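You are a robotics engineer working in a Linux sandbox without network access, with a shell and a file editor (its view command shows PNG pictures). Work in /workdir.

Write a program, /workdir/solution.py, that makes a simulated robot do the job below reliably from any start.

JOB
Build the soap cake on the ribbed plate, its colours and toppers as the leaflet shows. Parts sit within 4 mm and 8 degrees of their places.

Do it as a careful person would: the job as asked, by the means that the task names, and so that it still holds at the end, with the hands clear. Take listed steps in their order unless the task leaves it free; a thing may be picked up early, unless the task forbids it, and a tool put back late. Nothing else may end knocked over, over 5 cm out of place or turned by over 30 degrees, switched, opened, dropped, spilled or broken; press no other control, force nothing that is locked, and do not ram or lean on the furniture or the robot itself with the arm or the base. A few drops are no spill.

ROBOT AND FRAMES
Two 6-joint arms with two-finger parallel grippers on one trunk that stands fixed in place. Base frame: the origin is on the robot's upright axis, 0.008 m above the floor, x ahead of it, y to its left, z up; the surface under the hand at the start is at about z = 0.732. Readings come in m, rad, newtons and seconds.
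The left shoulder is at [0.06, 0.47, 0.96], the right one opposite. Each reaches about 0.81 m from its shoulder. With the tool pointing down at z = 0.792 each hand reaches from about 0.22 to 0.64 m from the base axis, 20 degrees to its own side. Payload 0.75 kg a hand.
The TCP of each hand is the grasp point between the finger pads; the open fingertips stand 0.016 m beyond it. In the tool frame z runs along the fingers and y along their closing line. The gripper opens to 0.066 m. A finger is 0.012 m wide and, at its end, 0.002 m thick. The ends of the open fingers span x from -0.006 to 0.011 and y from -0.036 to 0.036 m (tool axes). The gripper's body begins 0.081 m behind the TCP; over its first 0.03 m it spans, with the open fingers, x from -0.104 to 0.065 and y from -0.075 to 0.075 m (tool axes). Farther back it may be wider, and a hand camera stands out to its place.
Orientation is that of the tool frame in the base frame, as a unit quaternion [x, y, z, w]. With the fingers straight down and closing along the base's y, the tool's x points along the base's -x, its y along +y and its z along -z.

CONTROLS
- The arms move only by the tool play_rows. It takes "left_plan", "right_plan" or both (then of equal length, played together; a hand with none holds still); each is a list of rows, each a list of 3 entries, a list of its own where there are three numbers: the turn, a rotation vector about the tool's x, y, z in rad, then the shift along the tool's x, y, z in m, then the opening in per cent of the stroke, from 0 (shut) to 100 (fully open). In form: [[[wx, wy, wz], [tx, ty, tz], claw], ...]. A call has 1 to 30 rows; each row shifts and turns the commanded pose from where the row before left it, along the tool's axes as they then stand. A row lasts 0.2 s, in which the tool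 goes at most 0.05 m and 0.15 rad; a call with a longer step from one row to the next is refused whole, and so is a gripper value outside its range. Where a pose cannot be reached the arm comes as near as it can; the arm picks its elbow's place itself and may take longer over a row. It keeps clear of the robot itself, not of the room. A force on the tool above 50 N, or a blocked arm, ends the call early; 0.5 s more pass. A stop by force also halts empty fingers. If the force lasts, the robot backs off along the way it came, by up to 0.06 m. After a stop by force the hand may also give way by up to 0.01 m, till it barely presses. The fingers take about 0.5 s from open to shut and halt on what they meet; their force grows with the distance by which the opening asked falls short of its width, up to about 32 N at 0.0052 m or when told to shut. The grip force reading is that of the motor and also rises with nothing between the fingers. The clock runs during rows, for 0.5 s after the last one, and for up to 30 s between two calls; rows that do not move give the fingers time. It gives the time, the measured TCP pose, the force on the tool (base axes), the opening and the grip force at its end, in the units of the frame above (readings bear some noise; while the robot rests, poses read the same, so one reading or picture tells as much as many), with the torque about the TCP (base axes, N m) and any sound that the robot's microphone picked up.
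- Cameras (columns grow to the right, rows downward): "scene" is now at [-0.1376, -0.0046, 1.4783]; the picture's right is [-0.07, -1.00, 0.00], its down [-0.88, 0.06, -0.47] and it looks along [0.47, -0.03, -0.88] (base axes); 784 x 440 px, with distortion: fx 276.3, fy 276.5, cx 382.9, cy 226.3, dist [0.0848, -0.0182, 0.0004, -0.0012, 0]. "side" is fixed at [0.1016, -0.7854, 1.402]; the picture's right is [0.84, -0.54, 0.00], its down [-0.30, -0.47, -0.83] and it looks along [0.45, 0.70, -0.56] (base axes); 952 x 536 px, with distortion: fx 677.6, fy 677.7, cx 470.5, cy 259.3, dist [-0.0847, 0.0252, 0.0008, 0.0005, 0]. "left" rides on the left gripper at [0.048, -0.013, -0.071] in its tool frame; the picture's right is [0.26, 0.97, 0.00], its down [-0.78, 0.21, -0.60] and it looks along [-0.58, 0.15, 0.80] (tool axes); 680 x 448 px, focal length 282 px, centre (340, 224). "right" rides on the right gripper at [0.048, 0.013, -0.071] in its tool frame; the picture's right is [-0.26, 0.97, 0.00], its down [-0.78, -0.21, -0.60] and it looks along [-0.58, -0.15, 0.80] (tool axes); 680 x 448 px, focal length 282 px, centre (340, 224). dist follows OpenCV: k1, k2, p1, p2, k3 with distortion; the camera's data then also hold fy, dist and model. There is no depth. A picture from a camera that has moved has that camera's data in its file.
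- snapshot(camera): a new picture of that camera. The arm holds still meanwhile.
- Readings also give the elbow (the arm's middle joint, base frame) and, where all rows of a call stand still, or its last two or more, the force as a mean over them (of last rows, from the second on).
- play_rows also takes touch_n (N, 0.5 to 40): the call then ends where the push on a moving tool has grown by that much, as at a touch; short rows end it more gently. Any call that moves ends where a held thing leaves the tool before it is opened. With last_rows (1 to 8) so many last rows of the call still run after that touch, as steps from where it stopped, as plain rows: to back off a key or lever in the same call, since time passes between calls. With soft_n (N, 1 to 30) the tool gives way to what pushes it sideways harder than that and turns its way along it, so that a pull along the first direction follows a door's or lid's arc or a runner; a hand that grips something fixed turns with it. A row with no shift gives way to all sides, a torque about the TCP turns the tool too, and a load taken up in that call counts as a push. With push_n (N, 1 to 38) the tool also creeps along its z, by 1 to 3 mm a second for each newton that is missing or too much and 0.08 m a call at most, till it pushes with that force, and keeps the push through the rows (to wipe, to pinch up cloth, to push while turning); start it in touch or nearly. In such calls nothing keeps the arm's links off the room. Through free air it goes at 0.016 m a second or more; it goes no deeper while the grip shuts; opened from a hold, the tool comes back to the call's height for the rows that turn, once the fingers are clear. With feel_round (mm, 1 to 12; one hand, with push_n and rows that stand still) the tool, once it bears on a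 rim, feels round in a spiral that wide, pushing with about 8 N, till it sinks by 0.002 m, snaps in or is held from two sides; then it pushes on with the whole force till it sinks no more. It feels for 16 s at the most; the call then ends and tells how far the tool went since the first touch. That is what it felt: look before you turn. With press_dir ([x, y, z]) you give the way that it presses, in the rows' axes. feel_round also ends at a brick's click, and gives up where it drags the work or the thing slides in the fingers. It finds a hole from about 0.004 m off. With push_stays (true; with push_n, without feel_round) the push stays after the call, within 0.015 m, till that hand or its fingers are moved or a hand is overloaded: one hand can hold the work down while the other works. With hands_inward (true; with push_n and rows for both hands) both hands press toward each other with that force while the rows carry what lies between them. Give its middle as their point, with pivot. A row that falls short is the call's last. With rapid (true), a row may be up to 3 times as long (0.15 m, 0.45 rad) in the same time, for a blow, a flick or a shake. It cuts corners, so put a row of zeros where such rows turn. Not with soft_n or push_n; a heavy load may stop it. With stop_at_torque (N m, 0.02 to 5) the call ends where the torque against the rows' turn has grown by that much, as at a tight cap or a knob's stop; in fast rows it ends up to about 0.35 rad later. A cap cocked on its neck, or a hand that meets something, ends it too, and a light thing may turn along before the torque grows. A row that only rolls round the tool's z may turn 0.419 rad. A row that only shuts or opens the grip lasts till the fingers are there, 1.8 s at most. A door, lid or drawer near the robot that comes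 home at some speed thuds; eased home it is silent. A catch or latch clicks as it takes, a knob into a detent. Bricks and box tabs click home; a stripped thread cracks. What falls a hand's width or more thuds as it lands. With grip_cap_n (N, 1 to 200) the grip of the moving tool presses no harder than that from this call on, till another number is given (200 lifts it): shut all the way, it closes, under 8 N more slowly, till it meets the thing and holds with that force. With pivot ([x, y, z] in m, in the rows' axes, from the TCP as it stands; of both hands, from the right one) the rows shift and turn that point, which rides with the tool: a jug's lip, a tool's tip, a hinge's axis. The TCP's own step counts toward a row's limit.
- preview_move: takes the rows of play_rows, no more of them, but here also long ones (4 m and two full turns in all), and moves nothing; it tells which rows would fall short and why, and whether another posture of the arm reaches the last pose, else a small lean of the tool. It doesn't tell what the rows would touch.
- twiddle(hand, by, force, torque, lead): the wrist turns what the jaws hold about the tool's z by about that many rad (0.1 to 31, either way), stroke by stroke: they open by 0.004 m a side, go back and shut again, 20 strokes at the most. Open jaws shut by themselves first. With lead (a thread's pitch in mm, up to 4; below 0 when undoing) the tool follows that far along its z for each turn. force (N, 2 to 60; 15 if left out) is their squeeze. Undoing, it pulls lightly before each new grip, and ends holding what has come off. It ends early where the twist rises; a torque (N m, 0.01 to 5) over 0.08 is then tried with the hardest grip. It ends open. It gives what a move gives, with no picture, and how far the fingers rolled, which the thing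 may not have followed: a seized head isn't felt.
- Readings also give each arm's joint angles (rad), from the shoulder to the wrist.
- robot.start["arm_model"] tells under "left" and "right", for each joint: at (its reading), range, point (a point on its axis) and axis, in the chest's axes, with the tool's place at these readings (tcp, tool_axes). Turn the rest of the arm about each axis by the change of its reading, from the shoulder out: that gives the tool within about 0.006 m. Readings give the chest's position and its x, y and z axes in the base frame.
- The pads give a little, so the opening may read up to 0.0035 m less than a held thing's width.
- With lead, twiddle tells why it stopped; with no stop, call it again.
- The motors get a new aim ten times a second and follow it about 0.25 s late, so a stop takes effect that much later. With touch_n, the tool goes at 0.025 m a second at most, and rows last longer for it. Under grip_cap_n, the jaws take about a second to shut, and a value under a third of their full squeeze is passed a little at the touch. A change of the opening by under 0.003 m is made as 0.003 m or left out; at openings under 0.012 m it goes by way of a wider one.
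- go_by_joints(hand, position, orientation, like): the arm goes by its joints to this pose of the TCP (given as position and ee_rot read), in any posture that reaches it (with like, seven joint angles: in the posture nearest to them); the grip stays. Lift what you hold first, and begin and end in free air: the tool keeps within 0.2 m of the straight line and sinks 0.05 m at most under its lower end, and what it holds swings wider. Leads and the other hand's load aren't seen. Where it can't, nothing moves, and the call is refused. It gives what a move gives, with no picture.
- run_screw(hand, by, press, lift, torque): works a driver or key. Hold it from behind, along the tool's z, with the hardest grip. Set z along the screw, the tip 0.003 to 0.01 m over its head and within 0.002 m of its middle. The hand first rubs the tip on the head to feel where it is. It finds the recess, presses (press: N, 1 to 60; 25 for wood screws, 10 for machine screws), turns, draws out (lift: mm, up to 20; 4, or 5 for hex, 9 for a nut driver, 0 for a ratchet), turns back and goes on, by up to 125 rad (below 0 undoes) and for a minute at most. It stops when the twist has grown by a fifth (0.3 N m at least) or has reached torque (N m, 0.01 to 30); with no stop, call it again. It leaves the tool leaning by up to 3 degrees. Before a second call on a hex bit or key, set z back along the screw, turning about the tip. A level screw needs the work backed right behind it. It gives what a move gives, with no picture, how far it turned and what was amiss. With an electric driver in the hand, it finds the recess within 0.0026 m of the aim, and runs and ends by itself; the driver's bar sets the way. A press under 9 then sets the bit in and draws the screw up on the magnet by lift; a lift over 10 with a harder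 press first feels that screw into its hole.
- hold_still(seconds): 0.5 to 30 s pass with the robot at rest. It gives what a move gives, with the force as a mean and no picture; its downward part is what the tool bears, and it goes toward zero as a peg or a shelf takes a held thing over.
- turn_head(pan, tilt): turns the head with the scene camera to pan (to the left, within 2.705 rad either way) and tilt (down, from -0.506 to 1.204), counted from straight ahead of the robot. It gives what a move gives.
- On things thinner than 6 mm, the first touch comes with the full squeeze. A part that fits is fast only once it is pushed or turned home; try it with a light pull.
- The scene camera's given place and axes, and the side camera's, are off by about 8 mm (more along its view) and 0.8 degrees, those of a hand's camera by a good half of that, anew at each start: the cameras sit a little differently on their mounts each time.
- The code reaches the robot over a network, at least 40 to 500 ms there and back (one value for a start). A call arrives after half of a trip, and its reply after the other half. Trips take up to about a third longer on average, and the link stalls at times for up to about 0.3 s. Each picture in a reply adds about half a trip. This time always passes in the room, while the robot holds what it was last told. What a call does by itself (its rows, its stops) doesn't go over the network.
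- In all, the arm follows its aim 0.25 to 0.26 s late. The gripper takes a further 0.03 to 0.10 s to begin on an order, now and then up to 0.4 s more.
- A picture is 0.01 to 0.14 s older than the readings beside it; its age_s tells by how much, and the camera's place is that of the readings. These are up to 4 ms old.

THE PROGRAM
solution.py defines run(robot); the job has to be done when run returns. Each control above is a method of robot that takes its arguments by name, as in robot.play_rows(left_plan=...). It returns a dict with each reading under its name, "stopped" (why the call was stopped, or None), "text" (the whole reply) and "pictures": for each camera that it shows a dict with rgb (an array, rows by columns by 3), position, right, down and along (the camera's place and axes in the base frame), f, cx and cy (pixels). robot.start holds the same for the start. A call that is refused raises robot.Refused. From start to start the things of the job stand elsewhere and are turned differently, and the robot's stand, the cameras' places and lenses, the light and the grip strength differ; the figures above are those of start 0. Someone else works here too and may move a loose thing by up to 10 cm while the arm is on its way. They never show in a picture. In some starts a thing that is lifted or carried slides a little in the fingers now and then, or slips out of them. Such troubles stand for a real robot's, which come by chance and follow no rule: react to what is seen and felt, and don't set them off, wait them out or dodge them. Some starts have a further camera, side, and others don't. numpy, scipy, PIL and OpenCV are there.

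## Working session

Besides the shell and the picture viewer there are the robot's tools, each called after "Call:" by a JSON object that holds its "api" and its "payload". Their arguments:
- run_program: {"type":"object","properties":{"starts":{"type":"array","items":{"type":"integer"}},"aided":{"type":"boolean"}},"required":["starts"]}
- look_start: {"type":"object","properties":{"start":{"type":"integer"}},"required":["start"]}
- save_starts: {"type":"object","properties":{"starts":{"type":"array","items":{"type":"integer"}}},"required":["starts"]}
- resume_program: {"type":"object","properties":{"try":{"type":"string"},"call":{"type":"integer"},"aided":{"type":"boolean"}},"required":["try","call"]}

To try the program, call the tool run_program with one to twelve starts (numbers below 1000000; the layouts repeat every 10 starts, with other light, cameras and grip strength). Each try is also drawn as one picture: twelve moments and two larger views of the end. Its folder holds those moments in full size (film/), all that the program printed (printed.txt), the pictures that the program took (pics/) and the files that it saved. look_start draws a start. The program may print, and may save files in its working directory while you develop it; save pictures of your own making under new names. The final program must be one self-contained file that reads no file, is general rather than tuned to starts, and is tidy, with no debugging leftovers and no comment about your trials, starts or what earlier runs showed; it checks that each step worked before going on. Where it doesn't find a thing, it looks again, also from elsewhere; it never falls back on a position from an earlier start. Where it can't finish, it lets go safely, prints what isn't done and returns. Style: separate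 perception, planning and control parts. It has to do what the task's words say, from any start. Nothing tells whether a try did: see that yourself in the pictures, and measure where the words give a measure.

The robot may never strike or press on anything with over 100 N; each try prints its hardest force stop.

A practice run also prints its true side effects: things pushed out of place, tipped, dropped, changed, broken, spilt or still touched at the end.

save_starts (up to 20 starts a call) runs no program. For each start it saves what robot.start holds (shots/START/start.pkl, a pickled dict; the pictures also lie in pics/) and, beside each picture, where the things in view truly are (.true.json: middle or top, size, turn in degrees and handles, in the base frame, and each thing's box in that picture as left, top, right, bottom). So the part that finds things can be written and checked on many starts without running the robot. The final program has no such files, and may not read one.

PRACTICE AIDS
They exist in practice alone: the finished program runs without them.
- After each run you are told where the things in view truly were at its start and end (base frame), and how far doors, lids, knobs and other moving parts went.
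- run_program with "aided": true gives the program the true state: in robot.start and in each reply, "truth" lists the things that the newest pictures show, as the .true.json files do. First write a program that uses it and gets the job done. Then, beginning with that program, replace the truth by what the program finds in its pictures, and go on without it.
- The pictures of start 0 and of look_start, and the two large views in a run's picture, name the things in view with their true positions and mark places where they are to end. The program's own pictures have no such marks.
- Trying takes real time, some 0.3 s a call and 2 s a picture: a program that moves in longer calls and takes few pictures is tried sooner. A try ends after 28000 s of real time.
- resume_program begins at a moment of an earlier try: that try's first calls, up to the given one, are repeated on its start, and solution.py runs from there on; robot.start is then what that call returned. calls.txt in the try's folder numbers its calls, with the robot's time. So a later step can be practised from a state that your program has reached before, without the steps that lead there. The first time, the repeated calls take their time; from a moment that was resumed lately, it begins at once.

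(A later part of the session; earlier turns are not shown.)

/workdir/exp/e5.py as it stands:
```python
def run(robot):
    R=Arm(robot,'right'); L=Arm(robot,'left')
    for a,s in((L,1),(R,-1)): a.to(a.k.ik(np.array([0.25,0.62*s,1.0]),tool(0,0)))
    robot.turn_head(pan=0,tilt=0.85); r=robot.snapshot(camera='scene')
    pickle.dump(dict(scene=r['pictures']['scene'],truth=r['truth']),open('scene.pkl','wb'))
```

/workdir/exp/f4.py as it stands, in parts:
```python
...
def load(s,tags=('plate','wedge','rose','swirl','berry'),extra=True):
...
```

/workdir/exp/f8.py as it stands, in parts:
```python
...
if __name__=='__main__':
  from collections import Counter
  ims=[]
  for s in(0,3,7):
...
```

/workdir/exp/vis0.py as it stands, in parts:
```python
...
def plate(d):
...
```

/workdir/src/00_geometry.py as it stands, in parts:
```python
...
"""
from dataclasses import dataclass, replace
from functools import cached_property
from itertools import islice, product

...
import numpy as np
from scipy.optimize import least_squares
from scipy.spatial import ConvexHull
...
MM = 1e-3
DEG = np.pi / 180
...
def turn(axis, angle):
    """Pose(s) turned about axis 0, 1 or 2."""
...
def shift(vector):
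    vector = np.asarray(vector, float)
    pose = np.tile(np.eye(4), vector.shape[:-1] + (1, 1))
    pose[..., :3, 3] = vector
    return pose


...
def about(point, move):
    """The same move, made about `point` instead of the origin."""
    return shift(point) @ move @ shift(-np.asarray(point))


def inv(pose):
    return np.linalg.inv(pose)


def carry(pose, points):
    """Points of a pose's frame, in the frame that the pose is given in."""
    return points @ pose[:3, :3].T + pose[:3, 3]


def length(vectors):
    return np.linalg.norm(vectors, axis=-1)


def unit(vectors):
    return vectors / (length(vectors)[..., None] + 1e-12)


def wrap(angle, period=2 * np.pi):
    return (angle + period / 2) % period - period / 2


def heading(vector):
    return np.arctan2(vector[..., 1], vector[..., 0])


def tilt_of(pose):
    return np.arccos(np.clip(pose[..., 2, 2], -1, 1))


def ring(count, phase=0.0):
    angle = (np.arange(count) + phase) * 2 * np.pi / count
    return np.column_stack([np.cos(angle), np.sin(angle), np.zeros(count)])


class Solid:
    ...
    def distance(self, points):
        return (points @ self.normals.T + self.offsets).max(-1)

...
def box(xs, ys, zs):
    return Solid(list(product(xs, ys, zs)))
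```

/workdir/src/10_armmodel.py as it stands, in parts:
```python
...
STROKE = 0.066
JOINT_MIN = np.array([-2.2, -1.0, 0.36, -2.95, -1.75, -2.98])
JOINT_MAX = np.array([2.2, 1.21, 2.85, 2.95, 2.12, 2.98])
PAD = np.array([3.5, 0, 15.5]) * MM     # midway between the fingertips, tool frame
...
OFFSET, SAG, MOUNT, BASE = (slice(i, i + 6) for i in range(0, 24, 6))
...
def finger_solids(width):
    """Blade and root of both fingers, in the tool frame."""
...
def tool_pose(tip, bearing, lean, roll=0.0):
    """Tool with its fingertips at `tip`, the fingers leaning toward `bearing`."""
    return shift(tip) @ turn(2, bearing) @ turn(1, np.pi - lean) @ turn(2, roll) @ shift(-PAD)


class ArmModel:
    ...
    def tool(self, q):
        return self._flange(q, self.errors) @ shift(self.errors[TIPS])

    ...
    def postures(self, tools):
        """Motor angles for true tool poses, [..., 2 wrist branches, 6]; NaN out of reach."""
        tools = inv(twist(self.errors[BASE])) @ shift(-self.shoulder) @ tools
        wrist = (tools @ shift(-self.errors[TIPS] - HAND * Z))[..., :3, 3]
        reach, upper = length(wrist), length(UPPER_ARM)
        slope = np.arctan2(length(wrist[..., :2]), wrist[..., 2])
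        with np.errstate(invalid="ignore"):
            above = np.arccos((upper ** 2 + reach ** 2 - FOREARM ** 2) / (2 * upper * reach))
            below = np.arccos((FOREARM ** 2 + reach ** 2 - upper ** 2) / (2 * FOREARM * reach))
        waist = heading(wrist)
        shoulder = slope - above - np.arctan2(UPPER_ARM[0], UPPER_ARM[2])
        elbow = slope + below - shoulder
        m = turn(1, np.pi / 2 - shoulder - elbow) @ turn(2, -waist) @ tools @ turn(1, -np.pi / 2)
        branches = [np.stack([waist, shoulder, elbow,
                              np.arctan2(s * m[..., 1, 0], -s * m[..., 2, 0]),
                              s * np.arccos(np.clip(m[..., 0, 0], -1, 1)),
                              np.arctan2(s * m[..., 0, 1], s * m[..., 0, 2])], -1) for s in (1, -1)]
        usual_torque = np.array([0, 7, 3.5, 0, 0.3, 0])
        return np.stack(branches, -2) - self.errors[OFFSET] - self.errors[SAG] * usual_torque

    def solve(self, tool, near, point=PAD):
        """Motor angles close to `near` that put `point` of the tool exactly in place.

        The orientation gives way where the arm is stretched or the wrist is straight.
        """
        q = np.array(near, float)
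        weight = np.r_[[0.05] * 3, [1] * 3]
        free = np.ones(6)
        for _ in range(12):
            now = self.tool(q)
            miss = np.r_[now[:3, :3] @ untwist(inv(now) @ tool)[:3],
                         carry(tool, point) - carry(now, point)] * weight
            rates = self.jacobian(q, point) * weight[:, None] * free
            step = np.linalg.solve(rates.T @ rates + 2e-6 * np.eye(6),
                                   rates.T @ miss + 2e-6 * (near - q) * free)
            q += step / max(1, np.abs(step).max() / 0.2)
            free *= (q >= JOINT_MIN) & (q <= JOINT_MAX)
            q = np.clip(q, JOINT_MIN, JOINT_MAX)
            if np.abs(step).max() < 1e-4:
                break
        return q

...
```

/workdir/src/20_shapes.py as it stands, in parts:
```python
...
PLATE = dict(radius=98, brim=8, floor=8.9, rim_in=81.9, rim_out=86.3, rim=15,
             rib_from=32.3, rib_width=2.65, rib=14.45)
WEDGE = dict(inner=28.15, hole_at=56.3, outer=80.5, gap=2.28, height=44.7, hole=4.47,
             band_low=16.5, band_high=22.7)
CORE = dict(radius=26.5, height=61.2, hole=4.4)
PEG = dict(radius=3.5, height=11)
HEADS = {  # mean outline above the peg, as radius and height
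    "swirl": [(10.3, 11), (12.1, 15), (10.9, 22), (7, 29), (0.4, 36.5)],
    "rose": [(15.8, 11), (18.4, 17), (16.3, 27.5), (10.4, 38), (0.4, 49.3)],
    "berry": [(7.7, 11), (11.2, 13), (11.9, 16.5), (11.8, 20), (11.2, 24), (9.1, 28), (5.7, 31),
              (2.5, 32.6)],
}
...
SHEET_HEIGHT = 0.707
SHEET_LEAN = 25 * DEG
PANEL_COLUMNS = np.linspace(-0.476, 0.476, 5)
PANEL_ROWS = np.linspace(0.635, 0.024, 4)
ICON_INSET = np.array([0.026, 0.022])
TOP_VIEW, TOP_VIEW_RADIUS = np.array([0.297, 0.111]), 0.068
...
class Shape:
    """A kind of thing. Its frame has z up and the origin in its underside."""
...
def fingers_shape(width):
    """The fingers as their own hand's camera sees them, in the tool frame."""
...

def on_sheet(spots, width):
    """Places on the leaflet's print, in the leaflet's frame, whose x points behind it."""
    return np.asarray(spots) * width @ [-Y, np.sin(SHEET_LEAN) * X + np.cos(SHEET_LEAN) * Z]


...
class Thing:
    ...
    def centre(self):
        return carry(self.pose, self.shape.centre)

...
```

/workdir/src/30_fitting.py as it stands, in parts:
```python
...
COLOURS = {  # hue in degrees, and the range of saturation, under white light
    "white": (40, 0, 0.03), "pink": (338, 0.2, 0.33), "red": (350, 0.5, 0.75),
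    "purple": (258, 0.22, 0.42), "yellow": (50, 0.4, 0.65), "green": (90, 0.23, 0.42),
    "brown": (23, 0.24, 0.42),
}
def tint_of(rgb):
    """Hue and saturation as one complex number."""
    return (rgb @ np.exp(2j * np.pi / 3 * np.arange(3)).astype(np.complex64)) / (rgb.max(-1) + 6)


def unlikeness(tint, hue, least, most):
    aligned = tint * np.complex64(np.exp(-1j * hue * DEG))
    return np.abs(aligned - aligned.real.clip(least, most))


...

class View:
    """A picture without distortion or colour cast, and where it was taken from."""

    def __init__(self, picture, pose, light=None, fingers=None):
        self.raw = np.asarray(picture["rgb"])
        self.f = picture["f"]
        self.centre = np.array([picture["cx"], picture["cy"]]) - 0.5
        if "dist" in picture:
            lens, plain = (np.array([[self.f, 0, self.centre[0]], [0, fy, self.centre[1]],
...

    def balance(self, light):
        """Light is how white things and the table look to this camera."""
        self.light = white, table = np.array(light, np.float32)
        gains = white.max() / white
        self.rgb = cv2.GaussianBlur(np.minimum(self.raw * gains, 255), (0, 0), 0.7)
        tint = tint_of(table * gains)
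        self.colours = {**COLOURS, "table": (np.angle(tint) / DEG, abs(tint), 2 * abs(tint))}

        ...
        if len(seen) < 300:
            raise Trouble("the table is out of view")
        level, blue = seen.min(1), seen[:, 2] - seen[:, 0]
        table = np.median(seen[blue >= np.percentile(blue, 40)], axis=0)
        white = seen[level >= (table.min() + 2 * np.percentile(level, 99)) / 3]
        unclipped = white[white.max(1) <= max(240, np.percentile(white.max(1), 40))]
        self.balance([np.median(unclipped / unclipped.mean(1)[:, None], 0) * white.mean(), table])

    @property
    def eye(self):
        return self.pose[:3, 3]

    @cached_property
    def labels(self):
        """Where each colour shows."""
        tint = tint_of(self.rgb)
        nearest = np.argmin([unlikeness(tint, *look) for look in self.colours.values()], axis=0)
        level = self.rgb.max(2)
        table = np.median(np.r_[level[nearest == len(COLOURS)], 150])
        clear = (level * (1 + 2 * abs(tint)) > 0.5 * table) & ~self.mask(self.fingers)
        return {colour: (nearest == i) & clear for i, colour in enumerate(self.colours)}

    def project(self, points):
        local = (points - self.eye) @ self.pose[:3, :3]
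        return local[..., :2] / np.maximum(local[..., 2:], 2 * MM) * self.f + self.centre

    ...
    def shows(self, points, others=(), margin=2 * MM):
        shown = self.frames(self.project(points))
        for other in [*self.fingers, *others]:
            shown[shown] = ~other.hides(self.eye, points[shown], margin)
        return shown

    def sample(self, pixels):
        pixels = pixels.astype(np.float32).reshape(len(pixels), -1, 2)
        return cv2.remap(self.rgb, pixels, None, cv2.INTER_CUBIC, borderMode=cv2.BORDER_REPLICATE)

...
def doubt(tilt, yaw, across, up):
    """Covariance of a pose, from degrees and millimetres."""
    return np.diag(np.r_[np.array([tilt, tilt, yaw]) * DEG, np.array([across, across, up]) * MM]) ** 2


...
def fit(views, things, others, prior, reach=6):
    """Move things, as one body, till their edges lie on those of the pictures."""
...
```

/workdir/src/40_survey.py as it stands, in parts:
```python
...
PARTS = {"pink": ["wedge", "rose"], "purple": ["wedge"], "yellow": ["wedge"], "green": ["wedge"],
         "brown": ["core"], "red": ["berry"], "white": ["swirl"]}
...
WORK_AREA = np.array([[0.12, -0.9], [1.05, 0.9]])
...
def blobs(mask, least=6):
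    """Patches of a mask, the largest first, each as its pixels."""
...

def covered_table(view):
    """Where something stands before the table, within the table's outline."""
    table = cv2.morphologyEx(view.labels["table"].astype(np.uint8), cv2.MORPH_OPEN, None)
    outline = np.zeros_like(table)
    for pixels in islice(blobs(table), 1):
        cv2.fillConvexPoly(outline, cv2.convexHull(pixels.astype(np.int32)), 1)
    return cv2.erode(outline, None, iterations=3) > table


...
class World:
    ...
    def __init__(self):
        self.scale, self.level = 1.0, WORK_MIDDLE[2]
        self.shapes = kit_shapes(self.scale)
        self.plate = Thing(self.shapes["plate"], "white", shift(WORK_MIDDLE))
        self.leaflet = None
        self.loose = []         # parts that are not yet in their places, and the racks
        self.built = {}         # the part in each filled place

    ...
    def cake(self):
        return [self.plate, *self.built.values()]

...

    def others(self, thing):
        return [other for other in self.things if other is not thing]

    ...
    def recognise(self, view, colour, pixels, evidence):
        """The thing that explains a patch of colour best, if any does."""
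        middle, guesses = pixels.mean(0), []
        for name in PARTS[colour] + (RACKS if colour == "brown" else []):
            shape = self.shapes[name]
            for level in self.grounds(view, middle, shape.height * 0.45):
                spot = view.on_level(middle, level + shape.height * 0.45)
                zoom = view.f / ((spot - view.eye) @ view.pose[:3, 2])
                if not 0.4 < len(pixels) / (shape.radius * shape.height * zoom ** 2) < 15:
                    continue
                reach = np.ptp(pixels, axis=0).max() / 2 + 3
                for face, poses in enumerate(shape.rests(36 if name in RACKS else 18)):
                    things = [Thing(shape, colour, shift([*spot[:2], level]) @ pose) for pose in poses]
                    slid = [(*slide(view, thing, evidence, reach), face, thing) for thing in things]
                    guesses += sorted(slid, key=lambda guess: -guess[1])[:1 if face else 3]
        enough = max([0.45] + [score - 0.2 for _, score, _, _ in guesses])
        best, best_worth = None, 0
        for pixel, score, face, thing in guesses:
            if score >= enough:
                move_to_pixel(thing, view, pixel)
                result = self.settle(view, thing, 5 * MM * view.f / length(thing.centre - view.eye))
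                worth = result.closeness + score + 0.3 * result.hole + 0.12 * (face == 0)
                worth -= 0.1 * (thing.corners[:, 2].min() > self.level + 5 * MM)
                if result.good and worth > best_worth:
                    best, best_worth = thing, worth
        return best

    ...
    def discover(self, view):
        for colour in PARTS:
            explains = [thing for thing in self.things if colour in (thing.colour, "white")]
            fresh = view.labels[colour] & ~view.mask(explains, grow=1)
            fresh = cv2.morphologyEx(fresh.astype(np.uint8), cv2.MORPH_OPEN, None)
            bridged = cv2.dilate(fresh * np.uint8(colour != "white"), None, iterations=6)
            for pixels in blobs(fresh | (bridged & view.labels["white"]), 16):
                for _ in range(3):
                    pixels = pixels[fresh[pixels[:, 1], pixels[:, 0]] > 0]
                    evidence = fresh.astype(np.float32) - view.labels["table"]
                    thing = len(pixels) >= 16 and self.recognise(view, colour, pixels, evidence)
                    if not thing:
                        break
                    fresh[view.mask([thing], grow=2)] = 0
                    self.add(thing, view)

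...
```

```bash
cd /workdir && sed -i 's/^SHEET_LEAN = 25/SHEET_LEAN = 28.5/' src/20_shapes.py && cat > src/45_leaflet.py <<'E'
# =============================================================================
# Perception: reading the leaflet
# =============================================================================

@dataclass(frozen=True)
class Place:
    """A place in the cake. Slots count leftward from the far one; None is the middle."""
    colour: str
    name: str
    slot: int | None

    @property
    def kind(self):
        return self.colour, self.name

    def __str__(self):
        where = "the middle" if self.slot is None else f"slot {self.slot}"
        return f"the {self.colour} {self.name} in {where}"


class LeafletReader:
    """Collects, from one picture or several, the colours of the steps and of the top view."""

    def __init__(self):
        panels = [np.array([x, y]) for y in PANEL_ROWS[:3] for x in PANEL_COLUMNS[1:]]
        self.spots = {("step", n): panel - ICON_INSET for n, panel in enumerate(panels[1:9])}
        for slot in range(8):
            for what, radius, aside in (("topper", 0.7, 0), ("inner", 0.45, 0),
                                        ("left", 0.88, 0.26), ("right", 0.88, -0.26)):
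                angle = (slot + aside) * np.pi / 4
                way = np.array([-np.sin(angle), np.cos(angle)])
                self.spots[what, slot] = TOP_VIEW + TOP_VIEW_RADIUS * radius * way
        self.tints = {}

    def unread(self, leaflet):
        """The spots that are still to be read, and where they are."""
        names = [name for name in self.spots if name not in self.tints]
        spots = np.reshape([self.spots[name] for name in names], (-1, 2))
        return names, carry(leaflet.pose, on_sheet(spots, np.ptp(leaflet.shape.corners[:, 1])))

    def read(self, view, world):
        leaflet, others = world.leaflet, world.others(world.leaflet)
        before = leaflet.pose
        if fit([view], [leaflet], others, doubt(2, 2, 8, 8), 8).support < 0.45:
            leaflet.pose = before
            return
        names, points = self.unread(leaflet)
        patches = points[:, None] + on_sheet(ring(8)[:, :2], 1.5 * MM) @ leaflet.pose[:3, :3].T
        tints = tint_of(np.median(view.sample(view.project(patches)), axis=1))
        self.tints.update(compress(zip(names, tints), view.shows(points, others, 6 * MM)))

    def colour_of(self, spots, choices):
        tints = np.array([self.tints[spot] for spot in spots])
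        return min(choices, key=lambda colour: np.median(unlikeness(tints, *COLOURS[colour])))

    def steps(self):
        """The places that each step fills; None unless steps and top view agree."""
        if len(self.tints) < len(self.spots):
            return None
        soaps = [colour for colour, names in PARTS.items() if "wedge" in names]
        places = []
        for slot in range(8):
            body = self.colour_of([(what, slot) for what in ("inner", "left", "right")], soaps)
            top = self.colour_of([("topper", slot)], ["white", "red"])
            places += [Place(body, "wedge", slot), Place(top, PARTS[top][0], slot)]
        places += [Place("brown", "core", None), Place("pink", "rose", None)]
        steps = []
        for number in range(8):
            colour = self.colour_of([("step", number)], PARTS)
            alike = [place for place in places if place.colour == colour]
            steps.append([place for place in alike if place.name == alike[0].name])
            places = [place for place in places if place not in steps[-1]]
        return None if places else steps


E
cat > src/50_planning.py <<'E'
# =============================================================================
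# Planning: places, grasps and clearances
# =============================================================================

RELAY_COST = 6.0        # of setting a part down on the way and taking it anew
PLATFORM = Thing(Shape("platform", [box((-0.4, 0.185), (-0.62, 0.62), (0, 0.838))]
                       + [box((-0.02, 0.14), (y - 0.08, y + 0.08), (0, 1.02)) for y in (-0.47, 0.47)],
                       []), "white", np.eye(4))


def carrier_of(place, world):
    """The thing that a place is on; None if that is not there yet."""
    if place.name not in HEADS:
        return world.plate
    return next((part for other, part in world.built.items()
                 if other.slot == place.slot and other.name not in HEADS), None)


def seat_of(place, world):
    """The pose of a part that sits in its place."""
    size = world.scale * MM
    carrier = carrier_of(place, world)
    if place.name in HEADS:
        return carrier.pose @ shift((carrier.shape.height - PEG["height"] * size) * Z)
    floor = carrier.pose @ shift(PLATE["floor"] * size * Z)
    if place.name == "wedge":
        return floor @ turn(2, place.slot * np.pi / 4) @ shift(WEDGE["hole_at"] * size * X)
    return floor


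def socket_depth(place, world):
    """How far a part goes down from where it could first catch on an edge."""
    depths = {"wedge": PLATE["rim"] - PLATE["floor"], "core": WEDGE["height"]}
    return depths.get(place.name, PEG["height"]) * world.scale * MM


@cache
def hand_points():
    """Points on the shut hand, the way each moves as it opens, and the room each should have."""
    def grid(*spans):
        return np.array(list(product(*(np.linspace(*span) for span in spans)))) * MM

    blade, root = finger_solids(0)[:2]
    up = np.r_[np.linspace(0, 0.45, 10), 0.6, 0.8][:, None, None]
    finger = np.vstack([*(blade.corners[:4] * (1 - up) + blade.corners[4:] * up), root.corners,
                        grid((-10, 10, 2), (40, 40, 1), (-40, -40, 1))])
    body = np.vstack([grid((40, 68, 3), (-28, 28, 4), (-90, -60, 2)),         # camera
                      grid((-25, 25, 3), (-75, 75, 7), (-68, -68, 1)),        # rail
                      grid((-110, -45, 4), (-25, 25, 3), (-76, -76, 1)),      # bracket
                      grid((-110, -110, 1), (-25, 25, 2), (-135, -105, 2)),
                      *(ring(6) * 0.045 + z * Z for z in (-0.14, -0.2))])     # wrist
    points = np.vstack([finger, finger * [1, -1, 1], body])
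    opens = np.outer(np.repeat([0.5, -0.5, 0], [len(finger), len(finger), len(body)]), Y)
    return points, opens, np.interp(PAD[2] - points[:, 2], [0.015, 0.075], [0.5 * MM, 6 * MM])


def gaps(points, things, level):
    """Distance of points from the table and from things, as far as that is small."""
    flat = points.reshape(-1, 3)
    gap = np.minimum(flat[:, 2] - level, 0.03)
    for thing in [*things, PLATFORM]:
        corners = thing.corners
        near = np.flatnonzero(flat[:, 2] < corners[:, 2].max() + 0.03)
        near = near[((flat[near] > corners.min(0) - 0.03) & (flat[near] < corners.max(0) + 0.03)).all(1)]
        gap[near] = np.minimum(gap[near], thing.distance(flat[near]))
    return gap.reshape(points.shape[:-1])


def spare_room(tools, openings, things, level, load=()):
    """For each tool pose, the hand's least distance from anything, beyond what it needs."""
    points, opens, needed = hand_points()
    points = points + opens * np.reshape(openings, (-1, 1, 1))
    turned, places = np.swapaxes(tools[:, :3, :3], 1, 2), tools[:, None, :3, 3]
    room = (gaps(points @ turned + places, things, level) - needed).min(1)
    return np.minimum(room, gaps(load @ turned + places, things, level).min(1)) if len(load) else room


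def posture_cost(q):
    """How awkward postures are; infinite for those that the arm cannot take."""
    elbow, forearm, wrist, roll = np.moveaxis(q[..., 2:], -1, 0)
    cost = ((0.6 - elbow).clip(0) / 0.2) ** 2 + ((0.55 - wrist).clip(0) / 0.2) ** 2
    cost += 0.15 * forearm ** 2 + 0.05 * roll ** 2 + ((wrist - 1.7).clip(0) / 0.3) ** 2
    folded = (wrist > 1.55) & (np.abs(roll) > 2.2)
    within = ((q > JOINT_MIN + 0.06) & (q < JOINT_MAX - 0.06)).all(-1)
    return np.where(within & (wrist > 0.32) & ~folded, cost, np.inf)


@dataclass(eq=False)
class Grasp:
    pose: np.ndarray        # of the tool, in the part's frame
    width: float
    family: tuple           # grasps of one family differ only by their lean
    lean: int               # degrees from the part's axis; positive puts the camera low
    cost: float


def grasps_of(shape, scale):
    size, grasps = scale * MM, []

    def add(family, bearing, tip, width, lean, cost, skew=0, beyond=0):
        pose = about(tip, turn(2, bearing) @ turn(0, skew * DEG)) @ tool_pose(tip, 0, lean * DEG)
        grasps.append(Grasp(pose @ shift(beyond * Z), width, (family, bearing, skew), lean, cost))

    if shape.name in HEADS:
        radius, height = max(HEADS[shape.name])
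        height = 19 if shape.name == "berry" else height
        for lean in range(-100, 101, 10):
            add(0, 0, height * size * Z, 2 * radius * size, lean, 0, beyond=3 * MM)
        return grasps
    for lean in range(-170, 181, 10):
        cost = (np.sin((lean - 10) * DEG) / 0.6) ** 2
        if shape.name == "core":
            height = shape.height / 2 + (shape.height / 2 - 9 * MM) * np.cos(lean * DEG)
            add(0, 0, height * Z, 2 * CORE["radius"] * size, lean, cost)
            continue
        middle = ((WEDGE["inner"] + WEDGE["outer"]) / 2 - WEDGE["hole_at"]) * size * X
        width = (WEDGE["outer"] - WEDGE["inner"]) * size
        tip = middle + (shape.height / 2 + 7 * size * np.cos(lean * DEG)) * Z
        for bearing in (np.pi / 2, -np.pi / 2):
            for skew in (0, 6, -6) if abs(lean) <= 50 else (0,):
                add(0, bearing, tip, width, lean, cost + abs(skew) / 6, skew)
                if abs(lean) <= 50:
                    add(1, bearing, middle + (shape.height - 10 * MM) * Z, width, lean,
                        cost + abs(skew) / 6 + 1, skew)
            for face in shape.undersides[2:4]:
                far = shape.corners[np.argmin(shape.corners @ face)] * [1, 1, 0]
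                across = np.ptp(shape.corners @ face)
                add(2, bearing + heading(face), far + face * across / 2 + tip[2] * Z, across, lean,
                    cost + 1.5)
    return grasps


def nearest_grasp(grasps, shape, in_hand):
    """Which of the grasps is most like the way a part sits in the hand."""
    axes = slice(0, 3) if shape.period else slice(2, 3)
    return int(np.argmin([np.linalg.norm(grasp.pose[axes, :3] - in_hand[:3, axes].T)
                          + 10 * length(inv(grasp.pose)[:3, 3] - in_hand[:3, 3]) for grasp in grasps]))


def opening_for(width, taking):
    return np.minimum(width + (18 if taking else 8) * MM, STROKE)


# =============================================================================
# Planning: which hand takes a part how, and where it sets it down
# =============================================================================

@dataclass
class Stand:
    """A hand at a part, to take it or to set it down."""
    side: str
    grasp: Grasp
    tool: np.ndarray
    q: np.ndarray
    cost: float


class Stands:
    """All the ways in which either hand can hold a part that is in one of some poses."""

    def __init__(self, models, shape, grasps, poses, taking):
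        spins = turn(2, np.arange(0, 1 if shape.period else 360, 15) * DEG)
        holds = spins[:, None] @ np.array([grasp.pose for grasp in grasps])
        slopes = np.einsum("pi,sgij->psgj", poses[:, 2, :3], holds[..., :3, 1:3])
        level = np.abs(slopes[..., 0]) < (0.4 if shape.period else 0.14)
        pose, spin, grasp = np.nonzero(level & (slopes[..., 1] < -0.6))
        tools = poses[pose] @ holds[spin, grasp]
        q = np.array([model.postures(tools) for model in models])
        cost = posture_cost(q) + np.array([each.cost for each in grasps])[grasp] / 2
        cost += (0.8 + tools[:, 2, 2]).clip(0) * 8
        self.arm, kept = np.nonzero(np.isfinite(cost))
        self.pose, self.grasp, self.tool = pose[kept], grasp[kept], tools[kept]
        self.q, self.cost = q[self.arm, kept], cost[self.arm, kept]
        self.hold = self.arm * len(grasps) + self.grasp
        self.opening = opening_for(np.array([each.width for each in grasps]), taking)[self.grasp]
        self.unchecked = np.ones(len(kept), bool)

    def check(self, chosen, things, level):
        """Add the cost of tight room to the chosen ones; tells whether that changed anything."""
        chosen = np.flatnonzero(chosen & self.unchecked)
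        room = spare_room(self.tool[chosen], self.opening[chosen], things, level)
        tight = (1 - room / (5 * MM)).clip(0)
        self.cost[chosen] += np.where(room < -2 * MM, np.inf, 2 * tight ** 2 + 8 * (room < 0))
        self.unchecked[chosen] = False
        return len(chosen) > 0


def least(count, index, values):
    result = np.full(count, np.inf)
    np.minimum.at(result, index, values)
    return result


class Transfer:
    """The cheapest chain of grasps that brings a part to its seat, by way of the table if need be."""

    def __init__(self, models, world, thing, seat, shunned):
        self.models, self.world, self.thing, self.shunned = models, world, thing, shunned
        self.others = world.others(thing)
        self.grasps = grasps_of(thing.shape, world.scale)
        self.holds = len(models) * len(self.grasps)
        self.leans = np.array([grasp.lean for grasp in self.grasps])
        self.goal = self.stands(np.zeros((0, 4, 4)) if seat is None else seat[None], taking=False)
        self.goal.check(True, self.others, world.level)
        if thing.shape.name in HEADS:       # the camera has to look in under the head at the peg
            self.goal.cost += (30 - self.leans[self.goal.grasp]).clip(0, 45) * 0.2
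        self.finish = least(self.holds, self.goal.hold, self.goal.cost)

    def stands(self, poses, taking):
        stands = Stands(self.models, self.thing.shape, self.grasps, poses, taking)
        for side, q in self.shunned:
            same_arm = stands.arm == [model.side for model in self.models].index(side)
            stands.cost += 3 * same_arm * (np.abs(stands.q - q).max(1, initial=0) < 0.15)
        return stands

    @cached_property
    def relay_poses(self):
        """Ways to lie on free spots of the table, and what speaks against each."""
        world, shape = self.world, self.thing.shape
        spots = world.table_spots(0.02)
        reach = np.array([length((spots - model.shoulder)[:, :2]) for model in self.models])
        room = np.min([other.distance(spots + 8 * MM * Z) for other in [*self.others, PLATFORM]], 0)
        cost = ((shape.radius + 0.04 - room).clip(0) / 0.025) ** 2
        cost += 2 * length(spots - self.thing.centre) + 2 * length(spots - world.plate.centre)
        cost[(room < 0.9 * shape.radius + 0.006) | (reach.min(0) > 0.66)] = np.inf
        rank = cost + 8 * (reach.max(0) - 0.6).clip(0, 0.15)
        rests = np.concatenate(shape.rests(16))
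        poses, costs = [np.zeros((0, 4, 4))], [[]]
        while len(poses) <= 14 and np.isfinite(rank.min()):
            best = rank.argmin()
            poses.append(shift(spots[best]) @ rests)
            costs.append(cost[best] + (tilt_of(rests) > 0.1))
            rank[length(spots - spots[best]) < 0.07] = np.inf
        return np.concatenate(poses), np.concatenate(costs)

    @cached_property
    def relay(self):
        return self.stands(self.relay_poses[0], taking=True)

    @cached_property
    def tipping(self):
        """Cost of holding a part one way and setting it down as if held in another."""
        families = [grasp.family for grasp in self.grasps]
        family = np.array([families.index(each) for each in families])
        tip = np.abs(wrap(self.leans - self.leans[:, None], 360))
        allowed = (family == family[:, None]) & (tip <= (0 if self.thing.shape.name in HEADS else 20))
        same_arm = np.kron(np.eye(len(self.models)), allowed) > 0
        return np.where(same_arm, np.tile(tip * 0.25, (len(self.models),) * 2), np.inf)

    def chain(self, first):
        """The best hold to begin with, given what each costs; its total; the first relay stand."""
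        direct = first + self.finish
        if direct.min() <= first.min() + RELAY_COST + 2:
            return direct.argmin(), direct.min(), None
        relay, spot_costs = self.relay, self.relay_poses[1]
        for _ in range(60):
            holding, layers = self.finish, []
            for _ in range(3):
                lying = least(len(spot_costs), relay.pose, relay.cost + holding[relay.hold])
                if not len(self.goal.cost):
                    lying[:] = 0
                putting = relay.cost + (lying + spot_costs)[relay.pose] + RELAY_COST
                layers.append((holding, putting))
                holding = np.minimum(holding, (least(self.holds, relay.hold, putting)
                                               + self.tipping).min(1))
            total, start = (first + holding).min(), (first + holding).argmin()
            hold, stops = start, []
            for fewer, putting in reversed(layers):
                if holding[hold] < fewer[hold]:
                    stops.append((putting + self.tipping[hold, relay.hold]).argmin())
                    there = relay.pose == relay.pose[stops[-1]]
                    hold = relay.hold[there][(relay.cost + fewer[relay.hold])[there].argmin()]
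                holding = fewer
            if not relay.check(np.isin(relay.pose, relay.pose[stops]), self.others, self.world.level):
                return start, total, stops[0] if stops else None
        return 0, np.inf, None

    def stand(self, stands, index, hold, cost):
        return Stand(self.models[stands.arm[index]].side, self.grasps[hold % len(self.grasps)],
                     stands.tool[index], stands.q[index], cost)

    def ways_to_take(self, thing):
        start = self.stands(thing.pose[None], taking=True)
        start.check(True, self.world.others(thing), self.world.level)
        return start, least(self.holds, start.hold, start.cost)

    def take(self):
        """How to take the part from where it lies; None if no chain leads on from there."""
        start, costs = self.ways_to_take(self.thing)
        hold, total, _ = self.chain(costs)
        if np.isinf(total):
            return None
        return self.stand(start, np.where(start.hold == hold, start.cost, np.inf).argmin(), hold, total)

    def put(self, side, in_hand):
        """Where to take the held part next, and whether that is its seat."""
        first = np.full(self.holds, np.inf)
        arm = [model.side for model in self.models].index(side)
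        first[arm * len(self.grasps) + nearest_grasp(self.grasps, self.thing.shape, in_hand)] = 0
        hold, total, stop = self.chain(first)
        if np.isinf(total):
            return None, False
        if stop is not None:
            return self.stand(self.relay, stop, hold, total), False
        index = np.where(self.goal.hold == hold, self.goal.cost, np.inf).argmin()
        return self.stand(self.goal, index, hold, total), True


def release_pose(place, world):
    """Where a part is let go: toppers drop the last bit, so the fingers stay off the cake."""
    return seat_of(place, world) @ shift((3 * MM if place.name in HEADS else 0) * Z)


def pair_up(models, world, parts, places):
    """Parts with places, in the pairing that needs the fewest relays, the hardest place first."""
    transfers = [Transfer(models, world, parts[0], release_pose(place, world), []) for place in places]
    takes = [transfers[0].ways_to_take(part)[1] for part in parts]
    costs = np.array([[min((take + transfer.finish).min(), 3 * RELAY_COST)
                       - 30 * (length(part.centre - seat_of(place, world)[:3, 3]) < 0.036)
                       for place, transfer in zip(places, transfers)]
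                      for part, take in zip(parts, takes)])
    pairs = sorted(zip(*linear_sum_assignment(costs)), key=lambda pair: -transfers[pair[1]].finish.min())
    return [(parts[i], places[j]) for i, j in pairs]


# =============================================================================
# Planning: viewpoints and routes
# =============================================================================

def viewpoints(model, world, targets, distances, rng, leans=(0, 45)):
    """Safe postures, chosen by chance, from which the hand's camera looks at one of the targets."""
    count = 1500
    tools = tool_pose(PAD, rng.uniform(-np.pi, np.pi, count), rng.uniform(*leans, count) * DEG,
                      rng.normal(0, 1.2, count))
    rays = unit(np.outer(rng.uniform(-0.35, -0.2, count), X) + 0.15 * model.outward * Y + Z)
    aims = tools @ shift(model.mount[:3, 3] + rays * rng.uniform(*distances, (count, 1)))
    tools = shift(rng.choice(targets, count) - aims[:, :3, 3]) @ tools
    q = model.postures(tools)
    easy = np.flatnonzero(posture_cost(q) < 1)[:300]
    return q[easy[spare_room(tools[easy], STROKE, world.things, world.level + 0.075) > 0.02]]


def varied_viewpoints(model, world, count, rng):
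    """Postures that look at the plate and differ as much as they can, in a short tour."""
    q = viewpoints(model, world, [world.plate.centre], (0.21, 0.36), rng)
    chosen = [q[0]] if len(q) else []
    while 0 < len(chosen) < count:
        apart = length((q[:, None] - chosen) * [4, 3, 3, 1.5, 2, 1]).min(1)
        chosen.append(q[apart.argmax()])
    return sorted(chosen, key=lambda posture: posture[5] + posture[3])


def best_viewpoint(models, world, points, weights, within, rng, leans=(0, 45)):
    """The arm and posture that see the most of some points from nearer than `within`."""
    best, best_worth = None, 0
    for model in models:
        for q in viewpoints(model, world, points, (0.6 * within, 0.9 * within), rng, leans)[:40]:
            camera = Camera(model.camera(q), fingers=Thing(OPEN_FINGERS, "white", model.tool(q)))
            near = length(points - camera.eye) < within
            seen = camera.shows(points[near], world.things, 0)
            worth = weights[near][seen].sum() * (1 - 0.1 * posture_cost(q))
            if worth > best_worth:
                best, best_worth = (model.side, q), worth
    return best


def route(model, start, goal, opening, things, level, load=()):
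    """Postures from one to another, arching up and drawing in as far as is needed to stay clear."""
    share = np.linspace(0, 1, 25)[:, None]
    bump, tries = np.sin(np.pi * share) ** 0.7, []
    for lift, draw in ((0, 0), (0.05, 0), (0.12, 0), (0.22, 0), (0.15, 0.2), (0.25, 0.45), (0.4, 0.6)):
        path = start + (goal - start) * share + bump * [0, -lift - draw, 1.3 * draw, 0, 0, 0]
        tools = np.array([model.tool(q) for q in path])
        room = spare_room(tools, opening, things, level + 0.04, load)
        short = np.minimum(0.015, np.linspace(room[0], room[-1], len(room))) - room
        tries.append((short.max(), path[1:]))
        if short.max() < 2 * MM:
            break
    return min(tries, key=lambda pair: pair[0])[1]


E
python3 - <<'E'
p='/workdir/src/10_armmodel.py'; s=open(p).read()
s=s.replace('"""Motor angles for true tool poses, [..., 2 wrist branches, 6]; NaN out of reach."""','"""Motor angles for many true tool poses at once; NaN for those out of reach."""')
a=s.index('        branches = ['); b=s.index('    def solve')
s=s[:a]+'''        q = np.stack([waist, shoulder, elbow, np.arctan2(m[..., 1, 0], -m[..., 2, 0]),
                      np.arccos(m[..., 0, 0].clip(-1, 1)), np.arctan2(m[..., 0, 1], m[..., 0, 2])], -1)
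        usual_torque = np.array([0, 7, 3.5, 0, 0.3, 0])
        return q - self.errors[OFFSET] - self.errors[SAG] * usual_torque

'''+s[b:]
open(p,'w').write(s)
p='/workdir/src/00_geometry.py'; s=open(p).read()
s=s.replace("import cached_property","import cache, cached_property").replace("import islice, product","import compress, islice, product").replace("import least_squares","import least_squares, linear_sum_assignment").replace("from dataclasses","from collections import Counter\nfrom dataclasses")
open(p,'w').write(s)
p='/workdir/src/20_shapes.py'; s=open(p).read()
s=s.replace('''def on_sheet(''','''OPEN_FINGERS = fingers_shape(STROKE)


def on_sheet(''',1)
open(p,'w').write(s)
p='/workdir/src/30_fitting.py'; s=open(p).read()
a=s.index('class View:'); b=s.index('    def balance')
c=s.index('    def project'); d=s.index('    def sample')
geo=s[c:d]
s=s[:a]+'''class Camera:
    """A camera without distortion in a known pose; a hand's camera unless told otherwise."""

    def __init__(self, pose, f=282, centre=(340, 224), size=(680, 448), fingers=None):
        self.pose, self.f, self.centre, self.size = pose, f, np.subtract(centre, 0.5), np.array(size)
        self.fingers = [fingers] if fingers else []

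    @property
    def eye(self):
        return self.pose[:3, 3]

'''+geo+'''
class View(Camera):
    """A picture, freed of distortion and colour cast."""

    def __init__(self, picture, pose, light=None, fingers=None):
        self.raw = np.asarray(picture["rgb"])
        super().__init__(pose, picture["f"], (picture["cx"], picture["cy"]), self.raw.shape[1::-1],
                         fingers)
        if "dist" in picture:
            lens, plain = (np.array([[self.f, 0, self.centre[0]], [0, fy, self.centre[1]],
                                     [0, 0, 1]]) for fy in (picture["fy"], self.f))
            self.raw = cv2.undistort(self.raw, lens, np.array(picture["dist"]), None, plain)
        if light is not None:
            self.balance(light)

'''+s[b:c].replace('''    @property
    def eye(self):
        return self.pose[:3, 3]

''','')+s[d:]
open(p,'w').write(s)
p='/workdir/src/40_survey.py'; s=open(p).read()
s=s.replace('''def covered_table(view):
    """Where something stands before the table, within the table's outline."""
    table = cv2.morphologyEx(view.labels["table"].astype(np.uint8), cv2.MORPH_OPEN, None)
    outline = np.zeros_like(table)
    for pixels in islice(blobs(table), 1):
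        cv2.fillConvexPoly(outline, cv2.convexHull(pixels.astype(np.int32)), 1)
    return cv2.erode(outline, None, iterations=3) > table
''','''def table_outline(view):
    table = cv2.morphologyEx(view.labels["table"].astype(np.uint8), cv2.MORPH_OPEN, None)
    return cv2.convexHull(next(blobs(table), np.zeros((1, 2))).astype(np.int32))[:, 0]


def covered_table(view):
    """Where something stands before the table, within the table's outline."""
    within = cv2.fillConvexPoly(np.zeros(view.size[::-1], np.uint8), table_outline(view), 1)
    return cv2.erode(within, None, iterations=3) > view.labels["table"]
''')
s=s.replace('''        self.leaflet = None
''','''        self.leaflet = None
        self.table = None       # corners of the part of the table top that the head sees
''')
s=s.replace('''    def others(self, thing):''','''    def table_spots(self, spacing, inset=0.05):
        """A grid of points on the table top."""
        spots = np.array(list(product(*(np.arange(*span, spacing) for span in WORK_AREA.T),
                                      [self.level])))
        edges = ConvexHull(self.table[:, :2]).equations
        return spots[(spots[:, :2] @ edges[:, :2].T + edges[:, 2]).max(1) < -inset]

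    def others(self, thing):''')
s=s.replace("0.3 * result.hole + 0.12 * (face == 0)","0.3 * result.hole + 0.5 * thing.seen_from * (face == 0)")
s=s.replace('view.labels["white"]), 16)','view.labels["white"]), 9)').replace("len(pixels) >= 16","len(pixels) >= 9")
open(p,'w').write(s)
E
cat exp/base.py exp/e5.py > solution.py; python3 -c "
import pickle; st=pickle.load(open('shots/0/start.pkl','rb')); print(st['arm_model']['right']['range'],st['arm_model']['left']['range'], list(st))"
```

```text
[[-3.05433, 3.05433], [-1.81514, 1.22173], [0.0, 0.0], [0.03491, 3.10669], [-3.05433, 3.05433], [-1.8326, 2.19911], [-3.05433, 3.05433]] [[-3.05433, 3.05433], [-1.81514, 1.22173], [0.0, 0.0], [0.03491, 3.10669], [-3.05433, 3.05433], [-1.8326, 2.19911], [-3.05433, 3.05433]] ['stopped', 'text', 'clock', 'left_position', 'left_ee_rot', 'left_force', 'left_torque', 'left_grip_width', 'left_grasp_force', 'left_joint angles', 'left_elbow', 'right_position', 'right_ee_rot', 'right_force', 'right_torque', 'right_grip_width', 'right_grasp_force', 'right_joint angles', 'right_elbow', 'chest position', 'chest axes', 'head pan, tilt', 'pictures', 'arm_model']
```

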